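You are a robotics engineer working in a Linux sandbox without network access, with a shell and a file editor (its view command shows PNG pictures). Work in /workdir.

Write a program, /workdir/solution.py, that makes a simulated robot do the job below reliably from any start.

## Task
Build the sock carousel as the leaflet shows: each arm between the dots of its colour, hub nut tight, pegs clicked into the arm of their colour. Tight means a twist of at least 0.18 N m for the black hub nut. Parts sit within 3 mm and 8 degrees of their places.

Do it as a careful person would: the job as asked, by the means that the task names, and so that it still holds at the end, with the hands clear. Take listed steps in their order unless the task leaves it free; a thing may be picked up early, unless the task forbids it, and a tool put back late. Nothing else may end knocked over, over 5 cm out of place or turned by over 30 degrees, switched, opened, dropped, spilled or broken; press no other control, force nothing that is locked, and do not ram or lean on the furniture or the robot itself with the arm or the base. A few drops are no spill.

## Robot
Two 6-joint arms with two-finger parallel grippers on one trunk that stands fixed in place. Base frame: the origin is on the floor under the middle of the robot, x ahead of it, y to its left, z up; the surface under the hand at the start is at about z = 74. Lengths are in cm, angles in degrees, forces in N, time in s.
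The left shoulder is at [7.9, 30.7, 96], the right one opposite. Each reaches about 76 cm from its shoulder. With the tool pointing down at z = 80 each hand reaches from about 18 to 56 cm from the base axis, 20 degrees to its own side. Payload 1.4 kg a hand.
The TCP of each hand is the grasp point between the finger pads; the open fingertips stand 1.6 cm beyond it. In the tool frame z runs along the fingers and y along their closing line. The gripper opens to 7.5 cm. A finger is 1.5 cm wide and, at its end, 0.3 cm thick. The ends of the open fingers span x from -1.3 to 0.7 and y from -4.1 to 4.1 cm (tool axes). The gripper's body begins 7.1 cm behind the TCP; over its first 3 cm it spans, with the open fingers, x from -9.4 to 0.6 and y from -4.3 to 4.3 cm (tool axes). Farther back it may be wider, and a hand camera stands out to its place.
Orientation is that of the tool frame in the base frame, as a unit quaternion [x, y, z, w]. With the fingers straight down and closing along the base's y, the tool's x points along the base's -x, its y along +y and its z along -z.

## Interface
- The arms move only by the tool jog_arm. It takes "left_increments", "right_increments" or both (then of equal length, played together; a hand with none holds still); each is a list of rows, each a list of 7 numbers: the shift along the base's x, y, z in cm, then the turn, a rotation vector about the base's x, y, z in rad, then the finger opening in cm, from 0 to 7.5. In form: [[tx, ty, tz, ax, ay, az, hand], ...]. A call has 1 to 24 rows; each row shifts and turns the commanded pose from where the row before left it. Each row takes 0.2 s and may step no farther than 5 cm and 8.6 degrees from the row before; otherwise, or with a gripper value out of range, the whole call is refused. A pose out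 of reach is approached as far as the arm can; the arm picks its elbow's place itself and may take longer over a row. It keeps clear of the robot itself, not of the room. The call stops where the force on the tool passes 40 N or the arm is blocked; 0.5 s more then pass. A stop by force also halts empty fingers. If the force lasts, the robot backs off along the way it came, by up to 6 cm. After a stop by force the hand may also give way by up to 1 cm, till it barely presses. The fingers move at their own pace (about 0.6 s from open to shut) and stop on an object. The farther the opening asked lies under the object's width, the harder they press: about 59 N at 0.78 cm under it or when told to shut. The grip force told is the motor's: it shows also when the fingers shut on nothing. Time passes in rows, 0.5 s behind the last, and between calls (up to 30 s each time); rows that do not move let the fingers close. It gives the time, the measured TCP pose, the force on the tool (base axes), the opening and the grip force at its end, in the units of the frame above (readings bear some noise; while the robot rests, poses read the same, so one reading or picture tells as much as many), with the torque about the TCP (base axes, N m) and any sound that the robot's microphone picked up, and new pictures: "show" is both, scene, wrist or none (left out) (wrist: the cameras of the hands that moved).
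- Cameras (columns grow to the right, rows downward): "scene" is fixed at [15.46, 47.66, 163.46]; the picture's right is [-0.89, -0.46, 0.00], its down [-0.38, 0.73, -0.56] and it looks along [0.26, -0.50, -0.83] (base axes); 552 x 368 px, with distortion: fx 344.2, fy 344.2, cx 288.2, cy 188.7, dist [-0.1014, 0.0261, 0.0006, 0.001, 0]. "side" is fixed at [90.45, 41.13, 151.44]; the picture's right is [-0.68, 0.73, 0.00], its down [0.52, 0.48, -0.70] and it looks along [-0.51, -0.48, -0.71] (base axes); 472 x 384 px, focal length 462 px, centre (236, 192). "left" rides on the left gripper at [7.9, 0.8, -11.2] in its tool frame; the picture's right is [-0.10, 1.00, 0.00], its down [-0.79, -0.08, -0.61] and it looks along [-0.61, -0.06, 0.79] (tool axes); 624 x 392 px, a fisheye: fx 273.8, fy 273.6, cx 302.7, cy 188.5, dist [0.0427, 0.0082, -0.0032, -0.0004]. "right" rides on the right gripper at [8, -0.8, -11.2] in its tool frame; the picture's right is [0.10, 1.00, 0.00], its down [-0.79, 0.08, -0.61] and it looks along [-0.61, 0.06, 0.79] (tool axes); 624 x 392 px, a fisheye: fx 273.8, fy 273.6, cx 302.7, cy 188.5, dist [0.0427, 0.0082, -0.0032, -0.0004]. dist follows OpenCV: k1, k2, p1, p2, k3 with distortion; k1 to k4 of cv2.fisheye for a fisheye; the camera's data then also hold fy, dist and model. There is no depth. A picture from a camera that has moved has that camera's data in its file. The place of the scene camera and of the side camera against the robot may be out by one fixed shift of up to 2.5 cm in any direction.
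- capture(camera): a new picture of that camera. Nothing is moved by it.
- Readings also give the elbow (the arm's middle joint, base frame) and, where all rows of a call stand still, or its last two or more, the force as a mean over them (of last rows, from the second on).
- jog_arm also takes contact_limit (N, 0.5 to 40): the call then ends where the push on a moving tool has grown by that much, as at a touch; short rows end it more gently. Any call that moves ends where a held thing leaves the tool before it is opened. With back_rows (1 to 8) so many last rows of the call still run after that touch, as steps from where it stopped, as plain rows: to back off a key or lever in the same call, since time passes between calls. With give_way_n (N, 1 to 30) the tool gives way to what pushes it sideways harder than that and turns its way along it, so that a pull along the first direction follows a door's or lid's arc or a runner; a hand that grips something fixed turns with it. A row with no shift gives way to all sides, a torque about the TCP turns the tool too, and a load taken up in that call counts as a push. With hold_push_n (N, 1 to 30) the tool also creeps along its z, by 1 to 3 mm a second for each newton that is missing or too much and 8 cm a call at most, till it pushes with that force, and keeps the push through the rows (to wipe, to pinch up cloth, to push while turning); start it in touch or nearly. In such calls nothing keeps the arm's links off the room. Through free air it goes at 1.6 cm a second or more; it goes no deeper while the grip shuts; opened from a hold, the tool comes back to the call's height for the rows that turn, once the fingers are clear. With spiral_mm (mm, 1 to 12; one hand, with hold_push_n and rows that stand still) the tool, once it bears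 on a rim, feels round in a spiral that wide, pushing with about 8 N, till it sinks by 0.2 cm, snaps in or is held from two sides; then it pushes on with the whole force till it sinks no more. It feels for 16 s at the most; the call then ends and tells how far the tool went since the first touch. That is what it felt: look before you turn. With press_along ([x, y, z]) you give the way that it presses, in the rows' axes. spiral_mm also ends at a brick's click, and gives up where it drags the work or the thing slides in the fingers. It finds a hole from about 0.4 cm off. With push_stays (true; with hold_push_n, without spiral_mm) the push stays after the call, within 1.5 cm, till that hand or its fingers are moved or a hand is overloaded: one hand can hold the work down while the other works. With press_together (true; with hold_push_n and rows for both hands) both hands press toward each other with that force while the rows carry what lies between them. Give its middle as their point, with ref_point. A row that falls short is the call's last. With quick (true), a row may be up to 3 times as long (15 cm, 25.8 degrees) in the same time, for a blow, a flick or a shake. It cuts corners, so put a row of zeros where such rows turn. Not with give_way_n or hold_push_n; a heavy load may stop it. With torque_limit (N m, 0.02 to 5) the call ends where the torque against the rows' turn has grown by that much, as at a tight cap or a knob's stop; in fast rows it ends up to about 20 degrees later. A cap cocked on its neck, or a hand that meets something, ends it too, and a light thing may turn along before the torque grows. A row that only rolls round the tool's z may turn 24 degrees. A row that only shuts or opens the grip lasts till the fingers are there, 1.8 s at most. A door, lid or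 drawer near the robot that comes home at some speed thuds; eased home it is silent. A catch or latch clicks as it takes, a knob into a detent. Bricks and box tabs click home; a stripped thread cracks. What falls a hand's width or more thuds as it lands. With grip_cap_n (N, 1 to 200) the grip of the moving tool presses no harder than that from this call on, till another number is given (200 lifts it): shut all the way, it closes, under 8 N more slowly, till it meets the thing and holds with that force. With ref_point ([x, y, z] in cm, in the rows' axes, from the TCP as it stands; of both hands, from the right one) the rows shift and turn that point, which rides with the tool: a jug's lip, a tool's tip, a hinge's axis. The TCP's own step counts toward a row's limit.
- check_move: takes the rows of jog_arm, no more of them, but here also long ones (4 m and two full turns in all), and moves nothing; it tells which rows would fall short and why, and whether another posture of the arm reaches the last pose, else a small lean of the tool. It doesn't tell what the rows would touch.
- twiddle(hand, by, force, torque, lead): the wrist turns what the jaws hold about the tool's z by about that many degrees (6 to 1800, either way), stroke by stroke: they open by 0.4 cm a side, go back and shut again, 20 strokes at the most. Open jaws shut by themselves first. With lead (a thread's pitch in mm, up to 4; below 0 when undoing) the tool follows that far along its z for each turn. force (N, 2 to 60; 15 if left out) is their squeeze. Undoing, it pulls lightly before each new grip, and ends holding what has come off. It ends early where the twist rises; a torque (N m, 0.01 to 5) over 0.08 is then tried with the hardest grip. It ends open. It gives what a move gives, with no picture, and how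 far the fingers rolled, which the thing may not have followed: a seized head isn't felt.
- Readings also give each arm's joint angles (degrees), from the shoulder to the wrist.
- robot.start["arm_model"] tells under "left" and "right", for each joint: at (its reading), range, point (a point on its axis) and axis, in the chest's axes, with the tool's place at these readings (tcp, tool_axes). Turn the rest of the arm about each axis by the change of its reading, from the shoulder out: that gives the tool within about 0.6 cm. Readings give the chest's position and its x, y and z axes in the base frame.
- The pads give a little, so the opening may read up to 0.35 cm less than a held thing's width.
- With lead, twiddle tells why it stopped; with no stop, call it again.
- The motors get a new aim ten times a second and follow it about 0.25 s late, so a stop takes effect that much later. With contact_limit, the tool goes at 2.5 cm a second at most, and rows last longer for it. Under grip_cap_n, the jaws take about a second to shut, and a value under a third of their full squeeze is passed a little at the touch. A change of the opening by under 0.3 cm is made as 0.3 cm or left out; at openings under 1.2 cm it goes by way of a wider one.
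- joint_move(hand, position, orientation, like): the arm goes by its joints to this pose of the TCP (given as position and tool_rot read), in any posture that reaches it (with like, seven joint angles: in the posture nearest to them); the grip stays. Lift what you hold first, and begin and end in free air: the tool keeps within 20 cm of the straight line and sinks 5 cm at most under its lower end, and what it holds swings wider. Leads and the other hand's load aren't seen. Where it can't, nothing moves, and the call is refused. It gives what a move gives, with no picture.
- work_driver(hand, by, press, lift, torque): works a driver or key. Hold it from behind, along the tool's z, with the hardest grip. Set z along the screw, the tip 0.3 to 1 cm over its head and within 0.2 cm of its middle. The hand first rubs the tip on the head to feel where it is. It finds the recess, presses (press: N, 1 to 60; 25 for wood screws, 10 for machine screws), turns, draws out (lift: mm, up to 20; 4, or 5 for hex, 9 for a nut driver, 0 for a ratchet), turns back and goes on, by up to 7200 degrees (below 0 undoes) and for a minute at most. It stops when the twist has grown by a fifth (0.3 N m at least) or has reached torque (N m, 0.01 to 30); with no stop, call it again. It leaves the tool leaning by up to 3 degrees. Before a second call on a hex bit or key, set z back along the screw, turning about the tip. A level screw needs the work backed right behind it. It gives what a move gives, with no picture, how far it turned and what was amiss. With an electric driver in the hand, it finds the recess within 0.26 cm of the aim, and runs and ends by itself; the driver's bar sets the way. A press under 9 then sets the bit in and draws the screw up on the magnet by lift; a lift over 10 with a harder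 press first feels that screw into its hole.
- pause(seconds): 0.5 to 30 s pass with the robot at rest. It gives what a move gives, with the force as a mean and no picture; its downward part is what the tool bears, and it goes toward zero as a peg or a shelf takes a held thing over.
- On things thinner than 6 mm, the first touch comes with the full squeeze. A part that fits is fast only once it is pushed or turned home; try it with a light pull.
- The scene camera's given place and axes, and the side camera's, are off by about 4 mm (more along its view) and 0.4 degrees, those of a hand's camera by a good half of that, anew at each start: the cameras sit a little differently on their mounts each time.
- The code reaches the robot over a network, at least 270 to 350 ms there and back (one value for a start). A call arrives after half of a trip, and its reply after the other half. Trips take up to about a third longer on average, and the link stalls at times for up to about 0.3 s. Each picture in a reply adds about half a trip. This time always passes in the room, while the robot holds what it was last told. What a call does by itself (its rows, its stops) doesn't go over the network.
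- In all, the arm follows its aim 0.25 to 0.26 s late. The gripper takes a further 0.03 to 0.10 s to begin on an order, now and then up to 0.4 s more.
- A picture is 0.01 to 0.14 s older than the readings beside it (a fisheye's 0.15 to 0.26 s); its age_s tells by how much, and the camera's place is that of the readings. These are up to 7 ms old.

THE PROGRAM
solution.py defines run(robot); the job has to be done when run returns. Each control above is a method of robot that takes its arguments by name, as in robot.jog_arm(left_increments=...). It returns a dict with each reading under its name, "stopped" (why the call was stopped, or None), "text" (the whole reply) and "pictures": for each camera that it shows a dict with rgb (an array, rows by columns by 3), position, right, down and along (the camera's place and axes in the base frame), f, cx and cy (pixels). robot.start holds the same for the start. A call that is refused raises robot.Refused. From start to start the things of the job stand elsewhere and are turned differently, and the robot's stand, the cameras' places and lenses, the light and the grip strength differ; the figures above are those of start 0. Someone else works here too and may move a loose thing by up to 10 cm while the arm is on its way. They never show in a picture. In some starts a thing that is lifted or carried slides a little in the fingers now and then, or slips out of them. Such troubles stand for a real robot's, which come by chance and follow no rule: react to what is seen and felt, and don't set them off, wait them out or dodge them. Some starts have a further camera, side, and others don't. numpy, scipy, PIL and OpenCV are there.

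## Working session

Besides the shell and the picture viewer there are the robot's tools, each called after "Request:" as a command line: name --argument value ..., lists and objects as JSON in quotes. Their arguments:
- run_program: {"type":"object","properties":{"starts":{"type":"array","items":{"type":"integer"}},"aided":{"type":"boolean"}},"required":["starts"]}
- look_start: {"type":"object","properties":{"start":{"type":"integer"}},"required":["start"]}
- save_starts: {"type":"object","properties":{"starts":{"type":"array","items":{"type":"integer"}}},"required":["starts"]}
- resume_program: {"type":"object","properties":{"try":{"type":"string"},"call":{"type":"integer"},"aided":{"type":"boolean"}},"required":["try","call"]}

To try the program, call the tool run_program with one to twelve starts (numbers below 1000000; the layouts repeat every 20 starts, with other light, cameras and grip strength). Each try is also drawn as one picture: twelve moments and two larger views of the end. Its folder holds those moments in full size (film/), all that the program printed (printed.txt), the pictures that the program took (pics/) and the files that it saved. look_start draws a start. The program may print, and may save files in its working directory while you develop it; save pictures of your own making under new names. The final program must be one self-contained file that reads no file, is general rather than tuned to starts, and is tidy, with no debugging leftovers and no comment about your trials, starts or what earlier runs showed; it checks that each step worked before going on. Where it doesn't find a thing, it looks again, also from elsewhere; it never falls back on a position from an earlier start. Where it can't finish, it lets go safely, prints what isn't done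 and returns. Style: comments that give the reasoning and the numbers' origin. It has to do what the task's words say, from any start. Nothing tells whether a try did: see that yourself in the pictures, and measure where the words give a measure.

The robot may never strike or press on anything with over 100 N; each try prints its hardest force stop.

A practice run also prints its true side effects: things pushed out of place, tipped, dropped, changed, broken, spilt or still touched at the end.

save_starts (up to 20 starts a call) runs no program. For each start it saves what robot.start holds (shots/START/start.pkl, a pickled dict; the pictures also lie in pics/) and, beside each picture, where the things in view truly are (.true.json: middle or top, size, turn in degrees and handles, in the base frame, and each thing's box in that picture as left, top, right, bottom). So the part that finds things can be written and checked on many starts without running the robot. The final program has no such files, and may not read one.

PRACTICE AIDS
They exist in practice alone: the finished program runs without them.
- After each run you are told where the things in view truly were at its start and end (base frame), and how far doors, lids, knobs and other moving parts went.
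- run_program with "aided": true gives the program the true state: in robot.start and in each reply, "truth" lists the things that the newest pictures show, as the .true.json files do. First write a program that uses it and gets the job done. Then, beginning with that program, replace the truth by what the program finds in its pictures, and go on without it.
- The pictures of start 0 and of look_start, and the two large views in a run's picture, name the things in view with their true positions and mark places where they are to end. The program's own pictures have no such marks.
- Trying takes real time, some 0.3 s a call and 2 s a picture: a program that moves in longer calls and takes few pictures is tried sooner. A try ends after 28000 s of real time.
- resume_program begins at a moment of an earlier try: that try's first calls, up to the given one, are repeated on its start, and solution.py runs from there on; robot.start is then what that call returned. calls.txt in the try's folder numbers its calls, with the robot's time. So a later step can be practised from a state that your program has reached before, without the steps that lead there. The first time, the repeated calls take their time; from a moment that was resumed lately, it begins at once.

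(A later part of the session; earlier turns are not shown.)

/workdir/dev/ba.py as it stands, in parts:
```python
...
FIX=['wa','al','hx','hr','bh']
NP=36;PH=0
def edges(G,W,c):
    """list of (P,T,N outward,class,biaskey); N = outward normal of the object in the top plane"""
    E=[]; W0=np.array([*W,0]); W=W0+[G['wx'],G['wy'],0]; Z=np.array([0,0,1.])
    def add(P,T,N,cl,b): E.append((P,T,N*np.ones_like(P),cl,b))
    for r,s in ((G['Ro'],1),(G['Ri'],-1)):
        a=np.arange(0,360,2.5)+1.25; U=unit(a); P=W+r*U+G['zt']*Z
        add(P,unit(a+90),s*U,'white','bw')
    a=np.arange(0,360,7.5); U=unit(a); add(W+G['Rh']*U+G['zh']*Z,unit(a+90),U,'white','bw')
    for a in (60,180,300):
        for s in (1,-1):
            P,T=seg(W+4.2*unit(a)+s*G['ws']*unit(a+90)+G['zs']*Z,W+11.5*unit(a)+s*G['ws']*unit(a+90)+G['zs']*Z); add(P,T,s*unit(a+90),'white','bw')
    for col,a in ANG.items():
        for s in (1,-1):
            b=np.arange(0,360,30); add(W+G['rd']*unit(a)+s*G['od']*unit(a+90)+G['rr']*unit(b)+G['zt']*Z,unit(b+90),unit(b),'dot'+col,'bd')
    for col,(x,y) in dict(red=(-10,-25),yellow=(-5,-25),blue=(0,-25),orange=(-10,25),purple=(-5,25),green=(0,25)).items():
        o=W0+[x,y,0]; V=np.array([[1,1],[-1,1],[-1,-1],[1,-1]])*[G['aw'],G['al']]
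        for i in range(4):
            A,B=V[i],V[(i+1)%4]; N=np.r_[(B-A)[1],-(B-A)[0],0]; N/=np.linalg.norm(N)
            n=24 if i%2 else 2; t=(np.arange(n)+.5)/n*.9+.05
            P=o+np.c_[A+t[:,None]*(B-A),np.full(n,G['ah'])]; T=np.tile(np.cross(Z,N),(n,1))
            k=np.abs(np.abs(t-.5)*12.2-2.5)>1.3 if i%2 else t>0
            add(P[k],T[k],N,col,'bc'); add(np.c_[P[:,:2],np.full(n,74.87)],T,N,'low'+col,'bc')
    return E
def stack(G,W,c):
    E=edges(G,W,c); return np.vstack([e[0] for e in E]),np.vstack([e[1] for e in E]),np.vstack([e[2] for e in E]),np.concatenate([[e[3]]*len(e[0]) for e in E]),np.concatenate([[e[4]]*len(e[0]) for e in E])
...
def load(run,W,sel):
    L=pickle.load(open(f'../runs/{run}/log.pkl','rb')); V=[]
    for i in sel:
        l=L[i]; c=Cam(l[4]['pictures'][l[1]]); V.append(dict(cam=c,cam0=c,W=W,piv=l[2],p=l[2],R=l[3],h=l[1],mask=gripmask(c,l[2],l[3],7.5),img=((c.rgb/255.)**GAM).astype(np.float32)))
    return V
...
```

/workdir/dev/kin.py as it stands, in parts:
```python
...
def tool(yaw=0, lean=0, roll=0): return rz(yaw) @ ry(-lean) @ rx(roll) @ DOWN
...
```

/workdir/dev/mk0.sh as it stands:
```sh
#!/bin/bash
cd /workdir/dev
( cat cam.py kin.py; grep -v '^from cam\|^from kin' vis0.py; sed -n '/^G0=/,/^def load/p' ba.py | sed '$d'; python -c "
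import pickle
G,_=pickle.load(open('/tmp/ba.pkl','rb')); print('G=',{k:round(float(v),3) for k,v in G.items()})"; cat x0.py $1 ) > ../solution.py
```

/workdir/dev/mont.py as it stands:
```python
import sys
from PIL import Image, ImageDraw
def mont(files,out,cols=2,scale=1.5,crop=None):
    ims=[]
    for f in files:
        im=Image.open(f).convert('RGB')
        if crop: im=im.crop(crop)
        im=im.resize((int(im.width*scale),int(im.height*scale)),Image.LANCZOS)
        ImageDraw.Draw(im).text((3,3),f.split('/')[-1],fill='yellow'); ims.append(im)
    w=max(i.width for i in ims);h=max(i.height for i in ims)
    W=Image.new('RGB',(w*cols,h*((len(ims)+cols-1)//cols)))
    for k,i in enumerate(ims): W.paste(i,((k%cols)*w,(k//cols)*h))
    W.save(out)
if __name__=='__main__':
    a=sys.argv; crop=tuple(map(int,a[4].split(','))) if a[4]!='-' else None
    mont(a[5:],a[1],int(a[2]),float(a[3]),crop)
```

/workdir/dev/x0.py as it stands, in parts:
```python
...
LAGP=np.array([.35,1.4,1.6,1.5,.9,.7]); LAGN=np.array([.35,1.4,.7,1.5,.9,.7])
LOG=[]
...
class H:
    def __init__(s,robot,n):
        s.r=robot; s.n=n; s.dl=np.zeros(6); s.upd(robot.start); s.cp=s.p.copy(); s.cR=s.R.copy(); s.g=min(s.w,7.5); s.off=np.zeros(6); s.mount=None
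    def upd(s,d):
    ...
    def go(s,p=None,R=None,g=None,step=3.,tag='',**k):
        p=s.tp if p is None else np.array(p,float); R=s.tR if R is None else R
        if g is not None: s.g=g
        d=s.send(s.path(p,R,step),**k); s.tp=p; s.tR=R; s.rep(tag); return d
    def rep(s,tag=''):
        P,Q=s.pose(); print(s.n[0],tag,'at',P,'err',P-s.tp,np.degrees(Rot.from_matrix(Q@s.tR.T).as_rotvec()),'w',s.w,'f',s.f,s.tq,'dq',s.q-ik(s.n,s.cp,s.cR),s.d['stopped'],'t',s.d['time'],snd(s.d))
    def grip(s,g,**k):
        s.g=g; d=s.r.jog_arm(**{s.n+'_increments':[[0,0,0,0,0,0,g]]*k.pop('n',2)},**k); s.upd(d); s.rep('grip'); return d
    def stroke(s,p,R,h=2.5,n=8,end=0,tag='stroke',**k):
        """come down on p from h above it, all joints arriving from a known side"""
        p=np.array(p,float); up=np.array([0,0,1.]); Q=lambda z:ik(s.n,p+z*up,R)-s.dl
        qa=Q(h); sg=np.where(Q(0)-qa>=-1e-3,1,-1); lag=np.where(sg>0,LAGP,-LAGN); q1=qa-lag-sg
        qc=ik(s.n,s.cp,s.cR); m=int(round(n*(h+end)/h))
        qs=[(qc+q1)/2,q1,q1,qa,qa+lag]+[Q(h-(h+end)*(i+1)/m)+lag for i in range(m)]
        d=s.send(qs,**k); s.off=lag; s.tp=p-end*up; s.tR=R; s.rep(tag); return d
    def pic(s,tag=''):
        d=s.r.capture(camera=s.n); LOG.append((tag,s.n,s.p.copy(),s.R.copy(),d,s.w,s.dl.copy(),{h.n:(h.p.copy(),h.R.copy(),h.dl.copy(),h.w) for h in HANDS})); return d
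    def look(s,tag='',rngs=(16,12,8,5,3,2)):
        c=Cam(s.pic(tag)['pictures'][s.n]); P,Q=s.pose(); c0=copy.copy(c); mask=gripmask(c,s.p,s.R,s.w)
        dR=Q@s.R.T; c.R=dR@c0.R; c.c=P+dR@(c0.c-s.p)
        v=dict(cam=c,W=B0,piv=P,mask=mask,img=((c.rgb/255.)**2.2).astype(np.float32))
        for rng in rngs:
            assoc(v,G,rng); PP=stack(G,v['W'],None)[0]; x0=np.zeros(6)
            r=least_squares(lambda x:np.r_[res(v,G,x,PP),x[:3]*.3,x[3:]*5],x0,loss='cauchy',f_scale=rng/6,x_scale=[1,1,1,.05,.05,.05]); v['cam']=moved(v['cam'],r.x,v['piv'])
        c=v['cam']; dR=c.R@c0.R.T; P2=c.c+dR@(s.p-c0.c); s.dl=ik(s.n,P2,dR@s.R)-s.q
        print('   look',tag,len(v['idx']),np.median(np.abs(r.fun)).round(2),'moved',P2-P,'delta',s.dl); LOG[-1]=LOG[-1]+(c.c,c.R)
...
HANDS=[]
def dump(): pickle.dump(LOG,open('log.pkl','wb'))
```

Request:
run_program --starts '[9]' --aided true

```text
start 9: the program ran to its end; ended at 65 s after 41 calls; force stops 0; side effects: none; picture: runs/005_start9/film.png
truly, at the start (base frame, cm): red carousel arm middle [27.5, -31.0, 75.6], turned -90.0 degrees; orange carousel arm middle [27.5, 19.0, 75.6], turned -90.0 degrees; yellow carousel arm middle [32.5, -31.0, 75.6], turned -90.0 degrees; green carousel arm middle [37.5, 19.0, 75.6], turned -90.0 degrees; blue carousel arm middle [37.5, -31.0, 75.6], turned -90.0 degrees; purple carousel arm middle [32.5, 19.0, 75.6], turned -90.0 degrees; red swivel peg middle [50.0, 14.5, 78.7], turned 0.0 degrees; red swivel peg middle [44.0, -36.9, 78.7], turned 0.0 degrees; orange swivel peg middle [44.0, 19.7, 78.7], turned 0.0 degrees; orange swivel peg middle [44.0, -26.5, 78.7], turned 0.0 degrees; yellow swivel peg middle [50.0, -36.9, 78.7], turned 0.0 degrees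; yellow swivel peg middle [50.0, 19.7, 78.7], turned 0.0 degrees; green swivel peg middle [50.0, -26.5, 78.7], turned 0.0 degrees; green swivel peg middle [44.0, 24.9, 78.7], turned 0.0 degrees; blue swivel peg middle [44.0, -31.7, 78.7], turned 0.0 degrees; blue swivel peg middle [44.0, 14.5, 78.7], turned 0.0 degrees
truly, at the end (base frame, cm): red carousel arm middle [26.5, -21.1, 75.6], turned -91.0 degrees; orange carousel arm middle [27.5, 19.0, 75.6], turned -90.0 degrees; yellow carousel arm middle [32.5, -31.0, 75.6], turned -90.0 degrees; green carousel arm middle [37.5, 19.0, 75.6], turned -90.0 degrees; blue carousel arm middle [37.5, -31.0, 75.6], turned -90.0 degrees; purple carousel arm middle [32.5, 19.0, 75.6], turned -90.0 degrees; red swivel peg middle [50.0, 14.5, 78.7], turned 0.0 degrees; red swivel peg middle [44.0, -36.9, 78.7], turned 0.0 degrees; orange swivel peg middle [44.0, 19.7, 78.7], turned 0.0 degrees; orange swivel peg middle [44.0, -26.5, 78.7], turned 0.0 degrees; yellow swivel peg middle [50.0, -36.9, 78.7], turned 0.0 degrees; yellow swivel peg middle [50.0, 19.7, 78.7], turned 0.0 degrees; green swivel peg middle [50.0, -26.5, 78.7], turned 0.0 degrees; green swivel peg middle [44.0, 24.9, 78.7], turned 0.0 degrees; blue swivel peg middle [44.0, -31.7, 78.7], turned 0.0 degrees; blue swivel peg middle [44.0, 14.5, 78.7], turned 0.0 degrees
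] [-0.11 -0.07  0.01] dq [-0.04 -1.67  1.34 -1.79 -1.47  0.62] None t 42.7 
l  at [32.51 30.3  94.58] err [-0.49  0.3  -0.42] [ 0.37  1.11 -1.14] w 7.49 f [4.2 0.1 0.8] [-0.04 -0.09 -0.09] dq [-0.16  1.47 -0.51 -1.55 -0.52 -2.02] None t 45.4 
r  at [ 38.36 -14.39  83.72] err [-0.64 -0.39 -0.28] [-1.1   1.53 -0.14] w 0.0 f [0.3 0.9 2.5] [ 0.01  0.08 -0.04] dq [ 0.41 -0.95 -1.37  2.71  0.77 -0.9 ] None t 47.0 
   look f 222 0.15 moved [ 0.14 -0.23 -0.04] delta [-0.51  2.12 -3.45  4.34  0.31  2.89]
r stroke at [ 38.8  -14.27  79.09] err [-0.2  -0.27 -0.41] [-0.32  0.51  0.12] w 0.0 f [ 0.8 -1.   3.2] [-0.09  0.03 -0.01] dq [-0.53 -1.01 -1.11  1.22 -0.91 -0.4 ] None t 51.1 
   look g 168 0.11 moved [ 0.3  -0.29  0.09] delta [-1.03  1.95 -3.39  4.08  0.11  3.09]
r stroke at [ 38.71 -14.23  78.99] err [-0.29 -0.23 -0.21] [-0.22  0.47  0.03] w 0.0 f [ 1.2 -1.3  2.6] [-0.08  0.05 -0.03] dq [-0.44 -1.39 -0.99  1.39 -0.84 -0.58] None t 55.1 
   look g 175 0.12 moved [ 0.02 -0.01 -0.01] delta [-1.05  2.   -3.46  4.13  0.07  3.11]
r stroke at [ 38.62 -14.15  77.23] err [-0.38 -0.15 -0.27] [-0.12  0.31  0.03] w 0.0 f [0.5 0.8 2.4] [-0.08  0.02 -0.07] dq [-0.27 -1.49 -0.64  0.96 -0.83 -0.76] None t 60.1 
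   look h 169 0.12 moved [ 0.01 -0.01  0.07] delta [-1.06  1.92 -3.52  4.27  0.05  3.1 ]
time: 60.1
left_position: [32.17, 30.26, 95.28]
left_tool_rot: [-0.02, 0.999, -0.026, -0.02]
left_ft_force: [4.9, -0.5, 0.7]
left_ft_torque: [-0.07, -0.07, -0.07]
left_grip_width: 7.49
left_grip_force: 0.0
left_joint angles: [-2.4, 9.8, 0.0, 100.6, 71.9, 87.0, -0.3]
left_elbow: [12.49, 30.3, 121.99]
right_position: [38.09, -13.57, 77.2]
right_tool_rot: [-0.694, 0.719, -0.004, 0.02]
right_ft_force: [0.5, 0.8, 2.4]
right_ft_torque: [-0.08, 0.02, -0.07]
right_grip_width: 0.0
right_grip_force: 45.4
right_joint angles: [32.9, 36.7, 0.0, 105.9, 35.0, 90.0, -55.1]
right_elbow: [20.91, -20.29, 117.19]
right joints allow a turn about the tool's z of: [180.0, -60.0]
chest position: [-0.0, 0.02, 96.0]
chest axes: [[1.0, 0.0, 0.0], [0.0, 1.0, 0.0], [0.0, 0.0, 1.0]]
r grip at [ 38.58 -14.13  77.16] err [-0.42 -0.13 -0.34] [-0.04  0.55  0.09] w 3.5 f [-0.6  0.4  2.7] [-0.1  -0.02 -0.08] dq [-0.28 -1.26 -0.67  0.92 -0.63 -0.66] None t 62.2 
r  at [ 38.98 -14.13  83.71] err [-0.02 -0.13 -0.29] [ 0.02 -0.18  0.1 ] w 3.5 f [-0.1 -0.8 -2. ] [ 0.09 -0.04 -0.05] dq [-0.46  1.34  1.54 -2.44  0.82 -0.5 ] None t 64.1 
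   look i 196 0.13 moved [ 0.06  0.35 -0.39] delta [-0.83  2.34 -3.32  3.2   0.45  2.91]
```

```bash
cd /workdir; head -24 runs/005_start9/printed.txt; ls runs/005_start9/pics/*.png | tr '\n' ' '; P=runs/005_start9/pics; python dev/mont.py /tmp/a.png 3 1 - $(ls $P/0[0-1]*_right.png | tail -n +2 | head -6)
```

```text
r  at [ 35.94 -19.48  94.59] err [-0.06  0.52 -0.41] [0.8  0.11 0.69] w 7.49 f [-6.9 -1.9 -2.6] [-0.03  0.1   0.05] dq [ 0.18 -1.19  1.38  0.5  -0.1   0.86] None t 3.1 
   look a 283 0.18 moved [ 0.1  -0.59  0.22] delta [-0.84  1.88 -2.66  2.86  0.38  3.26]
r  at [ 37.75 -12.02  87.43] err [-0.25 -0.02 -0.57] [-0.05  0.76  0.7 ] w 7.49 f [-6.  -3.8 -2. ] [-0.03  0.09  0.06] dq [-0.26 -0.84  1.28  1.06  1.19  1.31] None t 5.4 
   look b 331 0.19 moved [ 0.08 -0.16  0.15] delta [-1.04  1.95 -3.11  3.42  0.23  3.35]
r  at [ 29.65 -28.09  87.88] err [-0.35 -0.09 -0.12] [-0.07  0.04 -1.82] w 3.6 f [4.6 2.7 0.5] [-0.1   0.08 -0.02] dq [ 0.3   1.08 -0.97  1.25 -0.96 -2.47] None t 9.5 
   look c 226 0.2 moved [-0.22  0.45 -0.49] delta [-0.02  2.58 -2.51  2.52  0.41  2.14]
r stroke at [ 26.83 -31.11  79.54] err [-0.67 -0.11 -0.46] [-0.36  1.17 -0.14] w 3.6 f [-0.1 -1.4  3.1] [-0.1   0.08 -0.05] dq [-0.24 -0.65 -0.8   1.16 -1.07 -0.95] None t 13.7 
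   look d 134 0.13 moved [ 0.04 -0.13  0.28] delta [-0.65  2.08 -2.96  3.61  0.76  2.86]
r stroke at [ 26.87 -31.14  76.61] err [-0.63 -0.14 -0.29] [-0.37  1.38  0.11] w 3.6 f [-0.1 -1.4  4.4] [-0.04  0.03 -0.08] dq [-0.34 -0.69 -1.27  1.88 -1.05 -0.6 ] None t 17.8 
   look e 125 0.15 moved [0.04 0.12 0.15] delta [-0.27  1.76 -3.08  3.96  0.65  2.39]
r grip at [ 26.99 -30.96  76.73] err [-0.51  0.04 -0.17] [-0.14  0.93  0.19] w 0.0 f [-0.1 -0.6  2.1] [-0.08  0.08 -0.05] dq [-0.42 -0.82 -1.1   1.46 -0.79 -0.36] None t 20.0 
r  at [ 27.98 -30.93  82.26] err [0.48 0.07 0.26] [ 0.14 -1.35 -0.04] w 0.0 f [-0.1 -1.2 -2.6] [-0.04 -0.05 -0.05] dq [ 0.38  0.76  0.57 -2.09 -0.98 -0.77] None t 21.8 
r  at [ 36.18 -11.85  91.62] err [ 0.18  0.15 -0.38] [ 0.44 -0.04  0.51] w 0.0 f [-3.7 -3.8 -1.2] [-0.03 -0.09  0.07] dq [-0.44 -1.09  1.06 -2.47 -0.57  1.31] None t 24.8 
l  at [35.74 21.86 91.76] err [-0.26 -0.14 -0.24] [-0.11  0.73  0.67] w 7.49 f [-5.4  2.8 -0.5] [ 0.14  0.05 -0.01] dq [ 0.21 -1.06  0.87  1.63  0.54  1.5 ] None t 27.9 
   look l 143 0.47 moved [ 0.16  0.71 -1.65] delta [ 1.84 -1.67  5.58 -6.22 -1.66 -3.87]
l  at [37.22 14.54 89.53] err [-0.78  0.54 -0.47] [ 1.43  1.4  -0.14] w 7.49 f [ 5.5 -2.   1.2] [0.15 0.03 0.05] dq [ 0.27  1.37 -0.67  2.53  1.57  0.48] None t 30.0 
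   look l 167 0.15 moved [-0.33 -1.18  0.85] delta [-2.25 -0.17  1.5  -2.38  3.41 -0.1 ]
r  at [40.18 -9.84 93.73] err [ 0.18  0.16 -0.27] [ 0.38 -0.59  0.2 ] w 0.0 f [-5.7 -2.6 -0.9] [ 0.08  0.01 -0.1 ] dq [ 0.41 -1.55  1.48 -2.83  0.87 -0.56] None t 31.9 
r  at [39.26 -8.52 93.15] err [-0.74 -0.52 -0.85] [-1.9   1.29  0.64] w 0.0 f [4.6 2.6 0.4] [-0.13  0.   -0.04] dq [ 0.5   1.48 -0.91  3.19 -1.49  1.88] None t 35.1 
r  at [39.11 -2.68 92.1 ] err [-0.89 -0.68 -1.9 ] [-2.62  2.92  0.05] w 0.0 f [ 0.8 -0.1  2.9] [-0.12  0.01 -0.03] dq [-0.36 -0.95 -0.63  4.31 -1.18  1.54] None t 37.2 
r  at [39.96 -9.85 93.56] err [-0.04  0.15 -0.44] [ 0.98  0.61 -0.32] w 0.0 f [-6.6 -4.4 -3.2] [ 0.08 -0.04 -0.05] dq [-0.63 -1.28  1.33 -2.33  2.06 -0.74] None t 41.1 
l  at [35.82 22.07 91.85] err [-0.18  0.07 -0.15] [-0.51  0.27  0.23] w 7.49 f [-5.5  0.4 -0.9] [-0.11 -0.07  0.01] dq [-0.04 -1.67  1.34 -1.79 -1.47  0.62] None t 42.7 
l  at [32.51 30.3  94.58] err [-0.49  0.3  -0.42] [ 0.37  1.11 -1.14] w 7.49 f [4.2 0.1 0.8] [-0.04 -0.09 -0.09] dq [-0.16  1.47 -0.51 -1.55 -0.52 -2.02] None t 45.4 
r  at [ 38.36 -14.39  83.72] err [-0.64 -0.39 -0.28] [-1.1   1.53 -0.14] w 0.0 f [0.3 0.9 2.5] [ 0.01  0.08 -0.04] dq [ 0.41 -0.95 -1.37  2.71  0.77 -0.9 ] None t 47.0 
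runs/005_start9/pics/000_left.png runs/005_start9/pics/000_right.png runs/005_start9/pics/000_scene.png runs/005_start9/pics/000_side.png runs/005_start9/pics/002_right.png runs/005_start9/pics/005_right.png runs/005_start9/pics/007_right.png runs/005_start9/pics/010_right.png runs/005_start9/pics/012_right.png runs/005_start9/pics/015_right.png runs/005_start9/pics/017_right.png runs/005_start9/pics/019_right.png runs/005_start9/pics/022_left.png runs/005_start9/pics/024_left.png runs/005_start9/pics/027_left.png runs/005_start9/pics/029_left.png runs/005_start9/pics/032_left.png runs/005_start9/pics/039_right.png runs/005_start9/pics/041_right.png runs/005_start9/pics/044_right.png runs/005_start9/pics/047_right.png runs/005_start9/pics/049_right.png runs/005_start9/pics/051_right.png 
```

View /tmp/a.png

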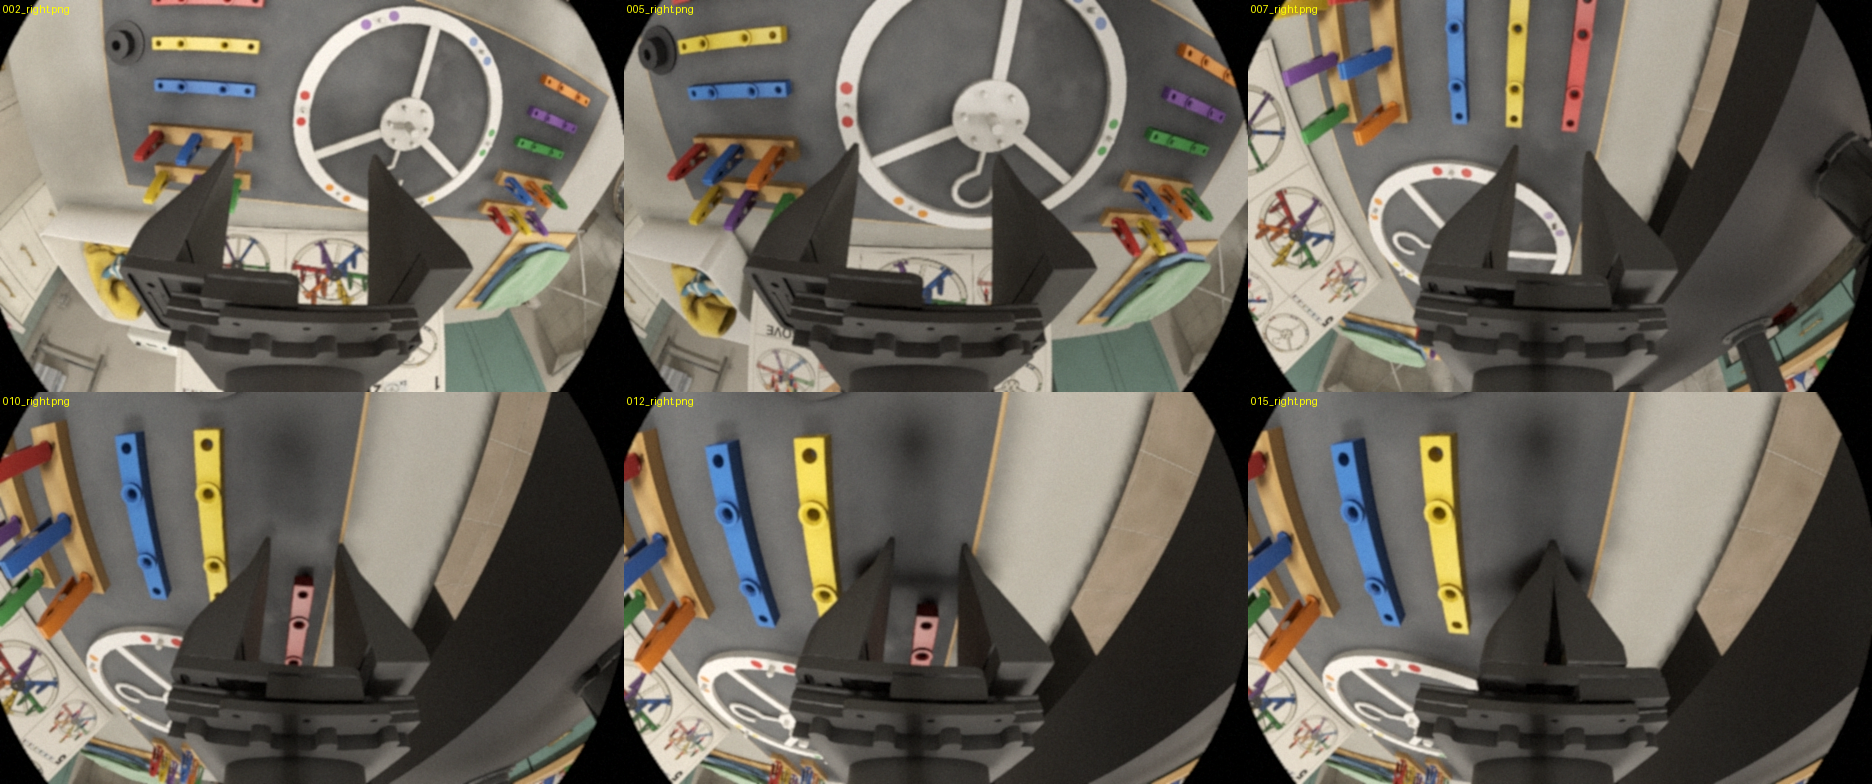

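```bash
cd /workdir/dev; python - <<'E'
import pickle
L=pickle.load(open('../runs/005_start9/log.pkl','rb'))
for l in L[2:5]: print([t for t in l[4]['truth'] if 'red' in str(t.get('name',t))][:2])
s=open('x0.py').read()
s=s.replace("s.mount=None","s.bias=np.zeros(6)")
s=s.replace("lag=np.where(sg>0,LAGP,-LAGN); q1=qa-lag-sg","lag=np.where(sg>0,LAGP,-LAGN); q1=qa-lag-sg+s.bias; lag=lag+s.bias")
s=s.replace("qs=[(qc+q1)/2,q1,q1,qa,qa+lag]","qs=[(qc+q1)/2,q1,q1,qa+s.bias,qa+lag]")
s=s.replace("s.tR=R; s.rep(tag); return d\n    def pic","s.tR=R; s.rep(tag)\n        if end==0: s.bias=s.bias+Q(0)-s.q\n        return d\n    def pic")
s=s.replace("s.tp=p; s.tR=R; s.rep(tag); return d","s.tp=p; s.tR=R; s.bias=s.bias*0; s.rep(tag); return d")
s=s.replace("PP=stack(G,v['W'],None)[0]; x0","PP=stack(G,v['W'],None)[0]; x0")
s+='''
def true(name,near=None):
    T=[t for t in LOG[-1][4]['truth'] if t['name'].startswith(name)]
    if near is not None: T.sort(key=lambda t:np.linalg.norm(np.array(t['middle'])[:2]-near[:2]))
    print('   truth',T[:1]); return T[0]
'''
open('x0.py','w').write(s)
E
```

```text
[{'name': 'red carousel arm', 'centre': [27.5, -31.0, 75.6], 'size': [12.2, 1.4, 1.5], 'yaw': -90.0, 'tilt': 0, 'foot_top_z': [74.9, 76.4]}, {'name': 'red swivel peg', 'centre': [50.0, 14.5, 78.7], 'size': [2.0, 1.3, 7.2], 'yaw': 0.0, 'tilt': 0, 'foot_top_z': [75.1, 82.3]}]
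[{'name': 'red carousel arm', 'centre': [26.5, -21.1, 75.6], 'size': [12.2, 1.4, 1.5], 'yaw': -91.0, 'tilt': 0, 'foot_top_z': [74.9, 76.4]}, {'name': 'red swivel peg', 'centre': [50.0, 14.5, 78.7], 'size': [2.0, 1.3, 7.2], 'yaw': 0.0, 'tilt': 0, 'foot_top_z': [75.1, 82.3]}]
[{'name': 'red carousel arm', 'centre': [26.5, -21.1, 75.6], 'size': [12.2, 1.4, 1.5], 'yaw': -91.0, 'tilt': 0, 'foot_top_z': [74.9, 76.4]}, {'name': 'red swivel peg', 'centre': [50.0, 14.5, 78.7], 'size': [2.0, 1.3, 7.2], 'yaw': 0.0, 'tilt': 0, 'foot_top_z': [75.1, 82.3]}]
```

```bash
cd /workdir/dev; sed -i "s/t\['middle'\]/t['centre']/" x0.py
sed -i "s/o=W0+\[x,y,0\]; V=/o=W0+[x,y,0]\n        if col in GONE: o=o+[0,0,500]\n        V=/; s/^NP=36;PH=0/NP=36;PH=0;GONE=[]/" ba.py
cat > e4.py <<'E'
B0=(37.5,-6); W=np.array([39,-6,0.])
def run(robot):
  try:
    R=H(robot,'right'); L=H(robot,'left'); HANDS.extend([R,L]); GONE.append('red')
    R.go([36,-20,95],tool(0,0)); R.look('a',(30,20,16,12,8,5,3,2))
    R.go([38,-12,88],tool(0,0)); R.look('b')
    R.go([30,-28,88],tool(90,0),g=3.6); R.look('c')
    for k in range(3):
        t=true('red carousel'); p=np.array(t['centre']); T=tool(t['yaw']+180,0)
        R.stroke([*p[:2],80],T); R.look('d')
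    R.stroke([*p[:2],76.9],T,h=3); R.look('e')
    R.grip(0); R.pic('held')
    R.go([*p[:2],82]); R.pic('held')
    R.go([36,-12,92],tool(90,0)); R.pic('held')
    L.dl=np.array([-2.25,-.17,1.5,-2.4,3.4,-.1])
    L.go([36,22,92],tool(-60,0)); L.look('l',(20,16,12,8,5,3,2))
    L.go([38,14,90],tool(-70,20)); L.look('l')
    R.go([38,-4,90],tool(45,0)); L.pic('side')
    R.go([40,-4,94],tool(60,45)); L.pic('under')
    R.go([40,0,94],tool(60,70)); L.pic('under')
    R.go([40,-10,94],tool(90,0))
    L.go([36,22,92],tool(-60,0)); L.go([33,30,95],tool(0,0))
    R.go([39,-14,84],tool(90,0)); R.look('f')
    for k in range(4): R.stroke([39,-14,79.0],tool(90,0)); R.look('g'); true('red carousel')
    d=R.stroke([39,-14,79.0],tool(90,0),end=1.5); R.look('h'); true('red carousel')
    R.grip(3.5); R.pic('rel'); true('red carousel')
    R.go([39,-14,84]); R.look('i')
  finally: dump()
E
./mk0.sh e4.py; cd ..; python -c "import solution"
```

```text
(no output)
```

Request:
run_program --starts '[9]' --aided true

```text
start 9: the program ran to its end; ended at 84 s after 49 calls; force stops 0; side effects: none; picture: runs/006_start9/film.png
truly, at the start (base frame, cm): red carousel arm middle [27.5, -31.0, 75.6], turned -90.0 degrees; orange carousel arm middle [27.5, 19.0, 75.6], turned -90.0 degrees; yellow carousel arm middle [32.5, -31.0, 75.6], turned -90.0 degrees; green carousel arm middle [37.5, 19.0, 75.6], turned -90.0 degrees; blue carousel arm middle [37.5, -31.0, 75.6], turned -90.0 degrees; purple carousel arm middle [32.5, 19.0, 75.6], turned -90.0 degrees; red swivel peg middle [50.0, 14.5, 78.7], turned 0.0 degrees; red swivel peg middle [44.0, -36.9, 78.7], turned 0.0 degrees; orange swivel peg middle [44.0, 19.7, 78.7], turned 0.0 degrees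; orange swivel peg middle [44.0, -26.5, 78.7], turned 0.0 degrees; yellow swivel peg middle [50.0, -36.9, 78.7], turned 0.0 degrees; yellow swivel peg middle [50.0, 19.7, 78.7], turned 0.0 degrees; green swivel peg middle [50.0, -26.5, 78.7], turned 0.0 degrees; green swivel peg middle [44.0, 24.9, 78.7], turned 0.0 degrees; blue swivel peg middle [44.0, -31.7, 78.7], turned 0.0 degrees; blue swivel peg middle [44.0, 14.5, 78.7], turned 0.0 degrees
truly, at the end (base frame, cm): red carousel arm middle [39.0, -14.1, 77.4], turned -90.0 degrees; orange carousel arm middle [27.5, 19.0, 75.6], turned -90.0 degrees; yellow carousel arm middle [32.5, -31.0, 75.6], turned -90.0 degrees; green carousel arm middle [37.5, 19.0, 75.6], turned -90.0 degrees; blue carousel arm middle [37.5, -31.0, 75.6], turned -90.0 degrees; purple carousel arm middle [32.5, 19.0, 75.6], turned -90.0 degrees; red swivel peg middle [50.0, 14.5, 78.7], turned 0.0 degrees; red swivel peg middle [44.0, -36.9, 78.7], turned 0.0 degrees; orange swivel peg middle [44.0, 19.7, 78.7], turned 0.0 degrees; orange swivel peg middle [44.0, -26.5, 78.7], turned 0.0 degrees; yellow swivel peg middle [50.0, -36.9, 78.7], turned 0.0 degrees; yellow swivel peg middle [50.0, 19.7, 78.7], turned 0.0 degrees; green swivel peg middle [50.0, -26.5, 78.7], turned 0.0 degrees; green swivel peg middle [44.0, 24.9, 78.7], turned 0.0 degrees; blue swivel peg middle [44.0, -31.7, 78.7], turned 0.0 degrees; blue swivel peg middle [44.0, 14.5, 78.7], turned 0.0 degrees
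0.96  6.24] None t 60.7 
   look g 166 0.13 moved [ 0.35 -0.21  0.16] delta [-0.95  1.95 -3.45  4.08  0.07  3.01]
   truth [{'name': 'red carousel arm', 'centre': [38.6, -15.6, 77.7], 'size': [12.2, 1.4, 1.5], 'yaw': -84.0, 'tilt': 1, 'foot_top_z': [76.9, 78.5]}]
r stroke at [ 39.1  -13.99  78.9 ] err [ 0.1   0.01 -0.1 ] [-0.16 -0.   -0.12] w 1.3 f [ 0.5 -0.5  2.7] [-0.1   0.02 -0.03] dq [-1.16 -3.33  2.36 -0.13 -1.1   6.13] None t 64.7 
   look g 163 0.12 moved [ 0.03 -0.07 -0.02] delta [-1.07  2.   -3.48  4.11  0.1   3.12]
   truth [{'name': 'red carousel arm', 'centre': [39.1, -14.1, 77.6], 'size': [12.2, 1.4, 1.5], 'yaw': -90.0, 'tilt': 0, 'foot_top_z': [76.8, 78.4]}]
r stroke at [ 38.9  -13.99  79.07] err [-0.1   0.01  0.07] [0.16 0.21 0.02] w 1.3 f [ 0.3 -0.4  1. ] [-0.1  -0.01 -0.09] dq [-1.18 -3.53  2.47  0.05 -0.85  6.16] None t 68.8 
   look g 161 0.1 moved [-0.03 -0.    0.01] delta [-1.03  1.97 -3.44  4.13  0.06  3.07]
   truth [{'name': 'red carousel arm', 'centre': [38.8, -14.0, 77.8], 'size': [12.2, 1.4, 1.5], 'yaw': -90.0, 'tilt': 0, 'foot_top_z': [77.0, 78.5]}]
r stroke at [ 38.92 -14.01  78.96] err [-0.08 -0.01 -0.04] [ 0.02 -0.03 -0.07] w 1.3 f [-0.5 -0.1  2.2] [-0.09  0.02 -0.05] dq [-1.13 -3.63  2.76 -0.17 -0.85  6.05] None t 72.8 
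   look g 160 0.14 moved [0.01 0.01 0.01] delta [-1.05  1.94 -3.44  4.12  0.09  3.12]
   truth [{'name': 'red carousel arm', 'centre': [38.9, -14.0, 77.6], 'size': [12.2, 1.4, 1.5], 'yaw': -90.0, 'tilt': 0, 'foot_top_z': [76.9, 78.4]}]
r stroke at [ 39.05 -14.08  78.69] err [ 0.05 -0.08  1.19] [0.   0.05 0.13] w 1.3 f [-0.4 -2.   9. ] [0.32 0.08 0.03] dq [-1.28 -5.11  2.1   2.01 -0.82  6.32] None t 77.9 
   look h 163 0.12 moved [0.01 0.01 0.08] delta [-1.04  1.83 -3.45  4.18  0.1   3.1 ]
   truth [{'name': 'red carousel arm', 'centre': [39.0, -14.2, 77.5], 'size': [12.2, 1.4, 1.5], 'yaw': -90.0, 'tilt': 0, 'foot_top_z': [76.7, 78.2]}]
r grip at [ 39.17 -14.26  78.96] err [ 0.17 -0.26  1.46] [-0.2  -0.07 -0.2 ] w 3.5 f [-0.4  0.2 -0.2] [ 0.01 -0.01 -0.02] dq [-1.5  -5.25  1.86  2.46 -1.06  6.23] None t 81.2 
   truth [{'name': 'red carousel arm', 'centre': [39.0, -14.1, 77.4], 'size': [12.2, 1.4, 1.5], 'yaw': -90.0, 'tilt': 0, 'foot_top_z': [76.7, 78.2]}]
r  at [ 38.47 -14.97  84.23] err [-0.53 -0.97  0.23] [0.08 0.14 5.06] w 3.5 f [-0.7  0.5 -2.1] [ 0.   -0.09 -0.06] dq [-0.95 -1.32  4.39 -2.39 -0.76  6.36] None t 83.2 
   look i 191 0.14 moved [ 0.02  0.32 -0.41] delta [-0.61  2.33 -3.21  3.2   0.04  2.9 ]
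```

```bash
cd /workdir; grep -v truth runs/006_start9/printed.txt | head -32 | cut -c1-220; cat runs/006_start9/calls.txt | head -30 | cut -c1-150; P=runs/006_start9/pics; ls $P/*.png | xargs -n1 basename | tr '\n' ' '
```

```text
r  at [ 35.94 -19.48  94.59] err [-0.06  0.52 -0.41] [0.8  0.11 0.69] w 7.49 f [-6.9 -1.9 -2.6] [-0.03  0.1   0.05] dq [ 0.18 -1.19  1.38  0.5  -0.1   0.86] None t 3.1 
   look a 283 0.18 moved [ 0.1  -0.59  0.21] delta [-0.84  1.88 -2.65  2.86  0.38  3.26]
r  at [ 37.88 -11.95  87.42] err [-0.12  0.05 -0.58] [0.28 0.4  0.24] w 7.49 f [-5.6 -3.8 -1.6] [-0.02  0.08  0.05] dq [-0.36 -0.99  1.48  0.55  1.32  0.95] None t 5.7 
   look b 331 0.18 moved [ 0.08 -0.13  0.15] delta [-1.03  1.99 -3.15  3.43  0.28  3.34]
r  at [ 29.73 -28.15  87.94] err [-0.27 -0.15 -0.06] [-0.42 -0.17 -0.76] w 3.6 f [4.9 3.1 0.4] [-0.01  0.12 -0.02] dq [ 0.44  0.92 -0.88  1.21  0.45 -1.54] None t 9.9 
   look c 215 0.22 moved [-0.28  0.53 -0.37] delta [ 0.16  2.55 -2.78  2.96  0.52  1.84]
r stroke at [ 26.88 -31.09  79.45] err [-0.62 -0.09 -0.55] [-0.18  1.24  0.06] w 3.6 f [-0.1 -1.7  3.1] [-0.09  0.08 -0.04] dq [-0.33 -0.41 -0.84  1.   -0.89 -0.66] None t 14.0 
   look d 132 0.14 moved [ 0.06 -0.24  0.23] delta [-0.75  2.05 -3.05  3.76  0.82  2.97]
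r stroke at [ 27.24 -25.91  80.26] err [ 0.14 -0.01  0.26] [ 0.04 -0.31  0.22] w 3.6 f [ 0.3 -0.6  2.7] [-0.07  0.03 -0.07] dq [-0.42 -0.98 -1.03  1.45 -0.96 -0.35] None t 18.2 
   look d 147 0.28 moved [-0.37 -0.81  0.92] delta [-1.63 -0.05 -3.28  7.04 -0.1   4.  ]
r stroke at [ 26.94 -25.9   79.83] err [-0.16 -0.   -0.17] [ 0.05  0.16 -0.15] w 3.6 f [ 0.5 -0.6  2.2] [-0.1   0.03 -0.08] dq [-0.37 -0.84 -0.7   1.11 -0.85 -0.56] None t 22.3 
   look d 139 0.16 moved [ 0.37  0.6  -1.  ] delta [-0.76  2.12 -2.7   3.11  0.11  2.79]
r stroke at [ 27.05 -25.85  76.87] err [-0.05  0.05 -0.03] [-0.12 -0.08 -0.07] w 3.6 f [ 0.1 -0.9  3.2] [-0.08 -0.02 -0.05] dq [-0.11 -0.78 -0.6   0.93 -1.   -0.88] None t 26.4 
   look e 137 0.17 moved [0.04 0.01 0.1 ] delta [-0.85  1.94 -2.84  3.41  0.19  2.85]
r grip at [ 27.16 -25.82  76.96] err [0.06 0.08 0.06] [ 0.12 -0.4  -0.1 ] w 1.32 f [ 0.5 -0.8  2.9] [-0.08  0.06 -0.01] dq [-0.12 -0.93 -0.42  0.53 -0.98 -0.87] None t 28.4 
r  at [ 27.65 -25.81  82.11] err [0.55 0.09 0.11] [ 0.5  -1.46 -0.18] w 1.32 f [ 0.4  0.8 -1.9] [-0.04 -0.15 -0.02] dq [ 0.09  0.97  0.76 -2.67 -0.93 -0.62] None t 30.2 
r  at [ 36.21 -12.06  91.63] err [ 0.21 -0.06 -0.37] [ 0.54 -0.37  0.14] w 1.32 f [-3.8 -4.1 -2.9] [ 0.   -0.09  0.04] dq [-0.7  -1.56  1.7  -2.95 -0.68  1.19] None t 32.9 
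l  at [35.91 22.04 91.71] err [-0.09  0.04 -0.29] [0.13 0.91 0.82] w 7.49 f [-4.8  1.3 -1.5] [0.08 0.06 0.05] dq [ 0.54 -0.58  0.4   1.87  0.7   1.32] None t 36.2 
   look l 138 0.38 moved [-0.32  1.1  -1.32] delta [ 1.88 -2.45  6.9  -7.1  -1.63 -3.75]
l  at [37.3  14.41 89.25] err [-0.7   0.41 -0.75] [0.92 1.62 0.01] w 7.49 f [ 1.7 -1.2  3.3] [0.06 0.08 0.06] dq [ 0.4  -1.   -0.52  1.9   1.04  0.62] None t 38.5 
   look l 164 0.15 moved [-0.08 -1.4   1.02] delta [-2.21 -0.23  1.4  -2.37  3.24 -0.12]
r  at [37.49 -5.58 89.94] err [-0.51 -1.58 -0.06] [-0.58  0.82  6.19] w 1.3 f [-5.9 -5.7 -1.8] [ 0.07 -0.03  0.07] dq [-0.9  -4.31  5.99 -2.88  0.92  7.44] None t 41.5 
r  at [39.03 -5.55 93.44] err [-0.97 -1.55 -0.56] [-4.01 -1.88  3.99] w 1.3 f [ 3.6  4.2 -0.1] [-0.08  0.07 -0.09] dq [ 0.06 -0.67  0.75  3.86 -1.51  5.77] None t 44.4 
r  at [38.94 -1.78 92.6 ] err [-1.06 -1.78 -1.4 ] [-5.27 -2.38  2.32] w 1.3 f [ 2.  -0.1  3.1] [-0.07 -0.02 -0.04] dq [-1.08 -3.67  1.41  4.67 -0.45  7.84] None t 46.7 
r  at [ 39.63 -10.89  93.79] err [-0.37 -0.89 -0.21] [0.72 0.37 5.64] w 1.3 f [-5.7 -4.1 -3.2] [ 0.1  -0.02 -0.03] dq [-1.06 -4.46  5.8  -3.6   1.71  5.64] None t 50.7 
l  at [35.79 21.96 91.61] err [-0.21 -0.04 -0.39] [-0.18  0.66 -0.02] w 7.49 f [-5.3  1.6 -0.5] [-0.11 -0.07  0.06] dq [-0.34 -1.11  1.27 -1.8  -1.29  0.67] None t 52.4 
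l  at [32.68 30.13 94.78] err [-0.32  0.13 -0.22] [ 0.19  0.84 -0.89] w 7.49 f [ 6.6 -0.2  0.5] [-0.06 -0.12 -0.06] dq [-0.34  1.54 -1.1  -1.3  -0.71 -1.6 ] None t 55.0 
r  at [ 38.06 -15.58  83.74] err [-0.94 -1.58 -0.26] [-1.26  1.9   5.49] w 1.3 f [0.1 0.4 1.4] [-0.05  0.05  0.01] dq [-0.57 -3.1   2.03  1.84  0.68  7.11] None t 56.6 
   look f 189 0.14 moved [-0.2   0.18  0.1 ] delta [-0.43  2.26 -3.51  4.49  0.2   2.92]
r stroke at [ 38.46 -15.22  78.92] err [-0.54 -1.22 -0.08] [-0.2   0.25  6.14] w 1.3 f [ 0.4 -0.3  1.7] [-0.07  0.02 -0.05] dq [-1.15 -3.73  2.74 -0.2  -0.96  6.24] None t 60.7 
   look g 166 0.13 moved [ 0.35 -0.21  0.16] delta [-0.95  1.95 -3.45  4.08  0.07  3.01]
r stroke at [ 39.1  -13.99  78.9 ] err [ 0.1   0.01 -0.1 ] [-0.16 -0.   -0.12] w 1.3 f [ 0.5 -0.5  2.7] [-0.1   0.02 -0.03] dq [-1.16 -3.33  2.36 -0.13 -1.1   6.13] None t 64.7 
1 3.1 s jog_arm
2 3.4 s capture
3 5.7 s jog_arm
4 6.0 s capture
5 9.9 s jog_arm
6 10.2 s capture
7 14.0 s jog_arm
8 14.4 s capture
9 18.2 s jog_arm
10 18.6 s capture
11 22.3 s jog_arm
12 22.6 s capture
13 26.4 s jog_arm
14 26.7 s capture
15 28.4 s jog_arm
16 28.8 s capture
17 30.2 s jog_arm
18 30.5 s capture
19 32.9 s jog_arm
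20 33.2 s capture
21 36.2 s jog_arm
22 36.5 s capture
23 38.5 s jog_arm
24 38.8 s capture
25 41.5 s jog_arm
26 41.8 s capture
27 44.4 s jog_arm
28 44.7 s capture
29 46.7 s jog_arm
30 47.0 s capture
000_left.png 000_right.png 000_scene.png 000_side.png 002_right.png 005_right.png 007_right.png 010_right.png 012_right.png 015_right.png 017_right.png 020_right.png 022_right.png 024_right.png 027_left.png 029_left.png 032_left.png 034_left.png 037_left.png 043_right.png 046_right.png 048_right.png 051_right.png 053_right.png 056_right.png 058_right.png 061_right.png 
```

```bash
cd /workdir; P=runs/006_start9/pics; python dev/mont.py /tmp/a.png 3 1 - $P/015_right.png $P/020_right.png $P/022_right.png $P/032_left.png $P/034_left.png $P/037_left.png $P/053_right.png $P/056_right.png $P/061_right.png
```

```text
(no output)
```

View /tmp/a.png

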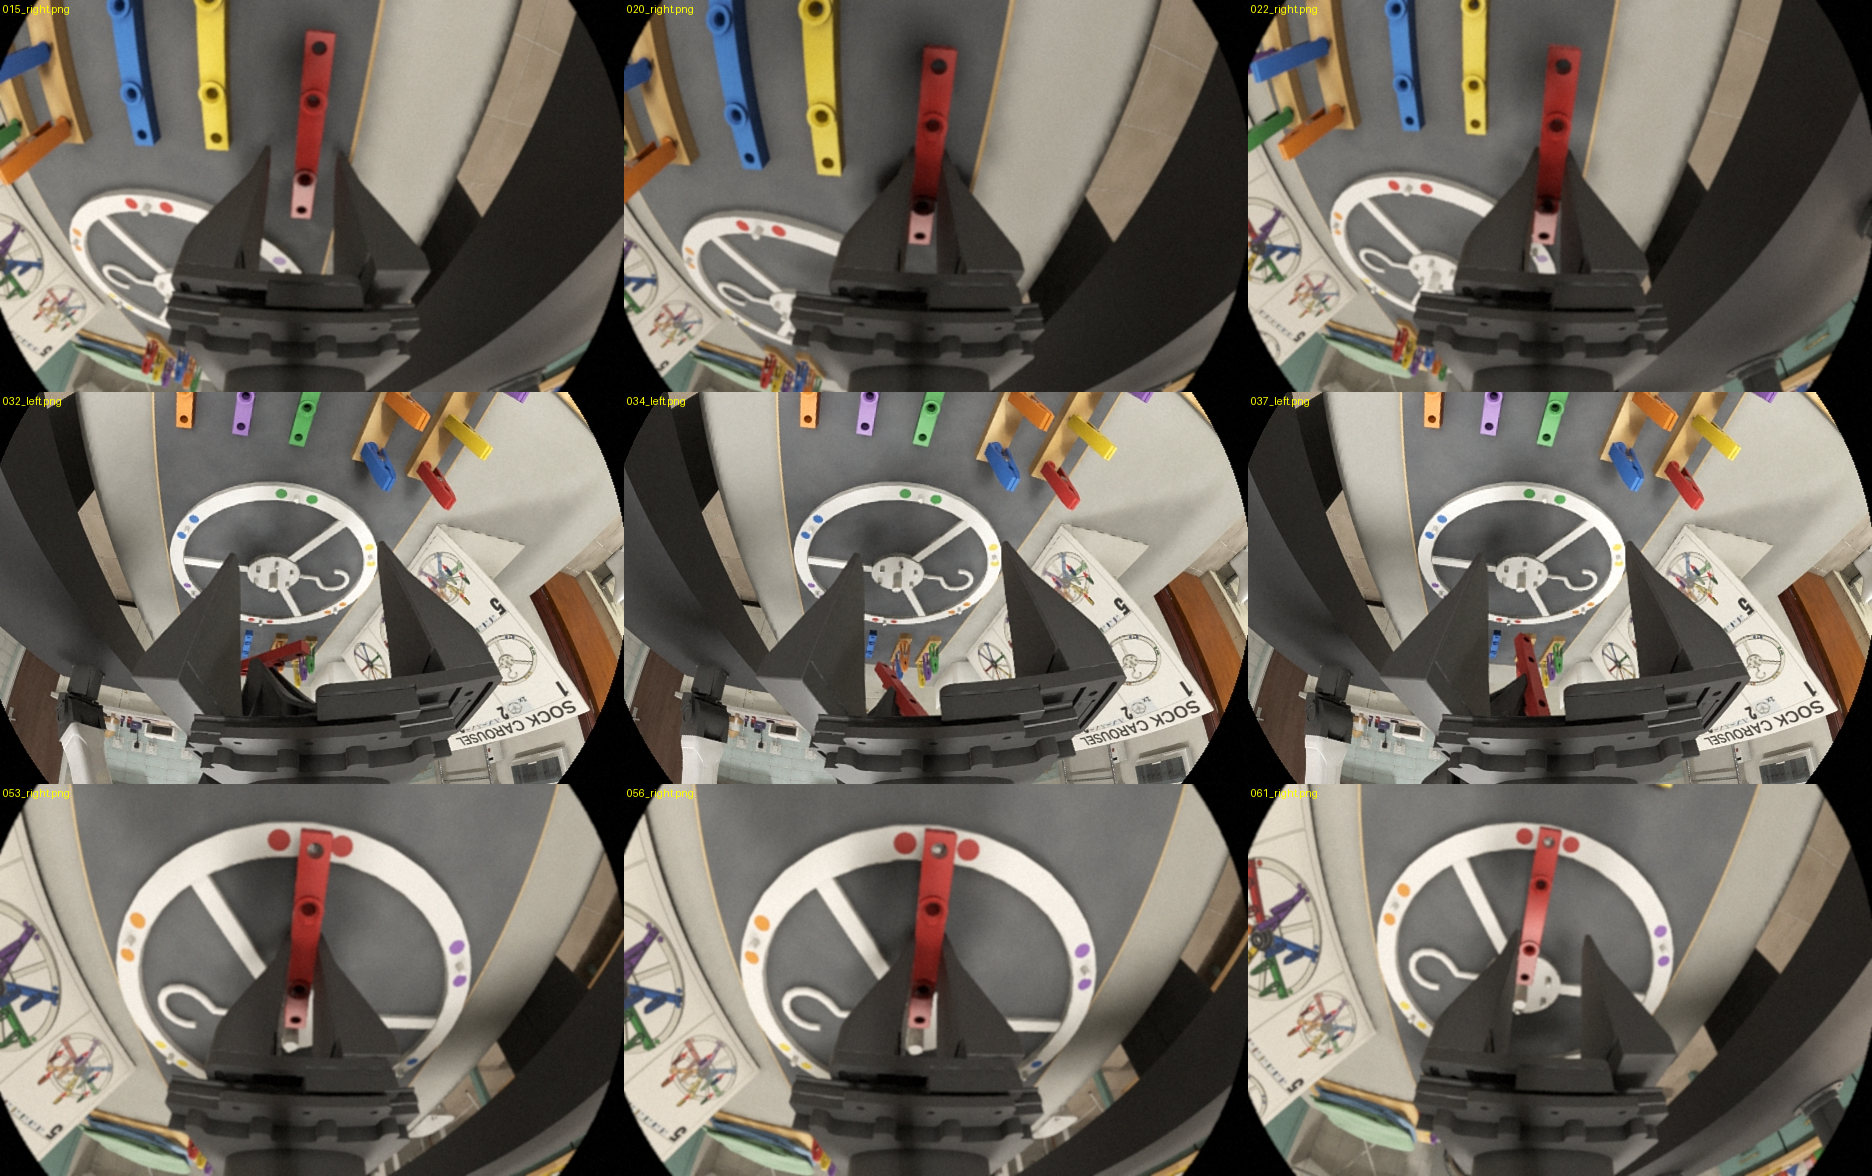

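```bash
cd /workdir; P=runs/006_start9/pics; python - <<'E'
from PIL import Image
P='runs/006_start9/pics/'
it=[('053_right',(270,30,360,120)),('056_right',(270,30,360,120)),('058_right',(270,30,360,120)),('037_left',(235,235,325,325)),('056_right',(255,190,345,280)),('058_right',(255,190,345,280)),('061_right',(240,150,330,240)),('056_right',(100,115,190,205))]
W=Image.new('RGB',(450*4,900))
for k,(n,b) in enumerate(it): W.paste(Image.open(P+n+'.png').crop(b).resize((450,450),Image.BICUBIC),((k%4)*450,(k//4)*450))
W.save('/tmp/a.png')
E
```

```text
(no output)
```

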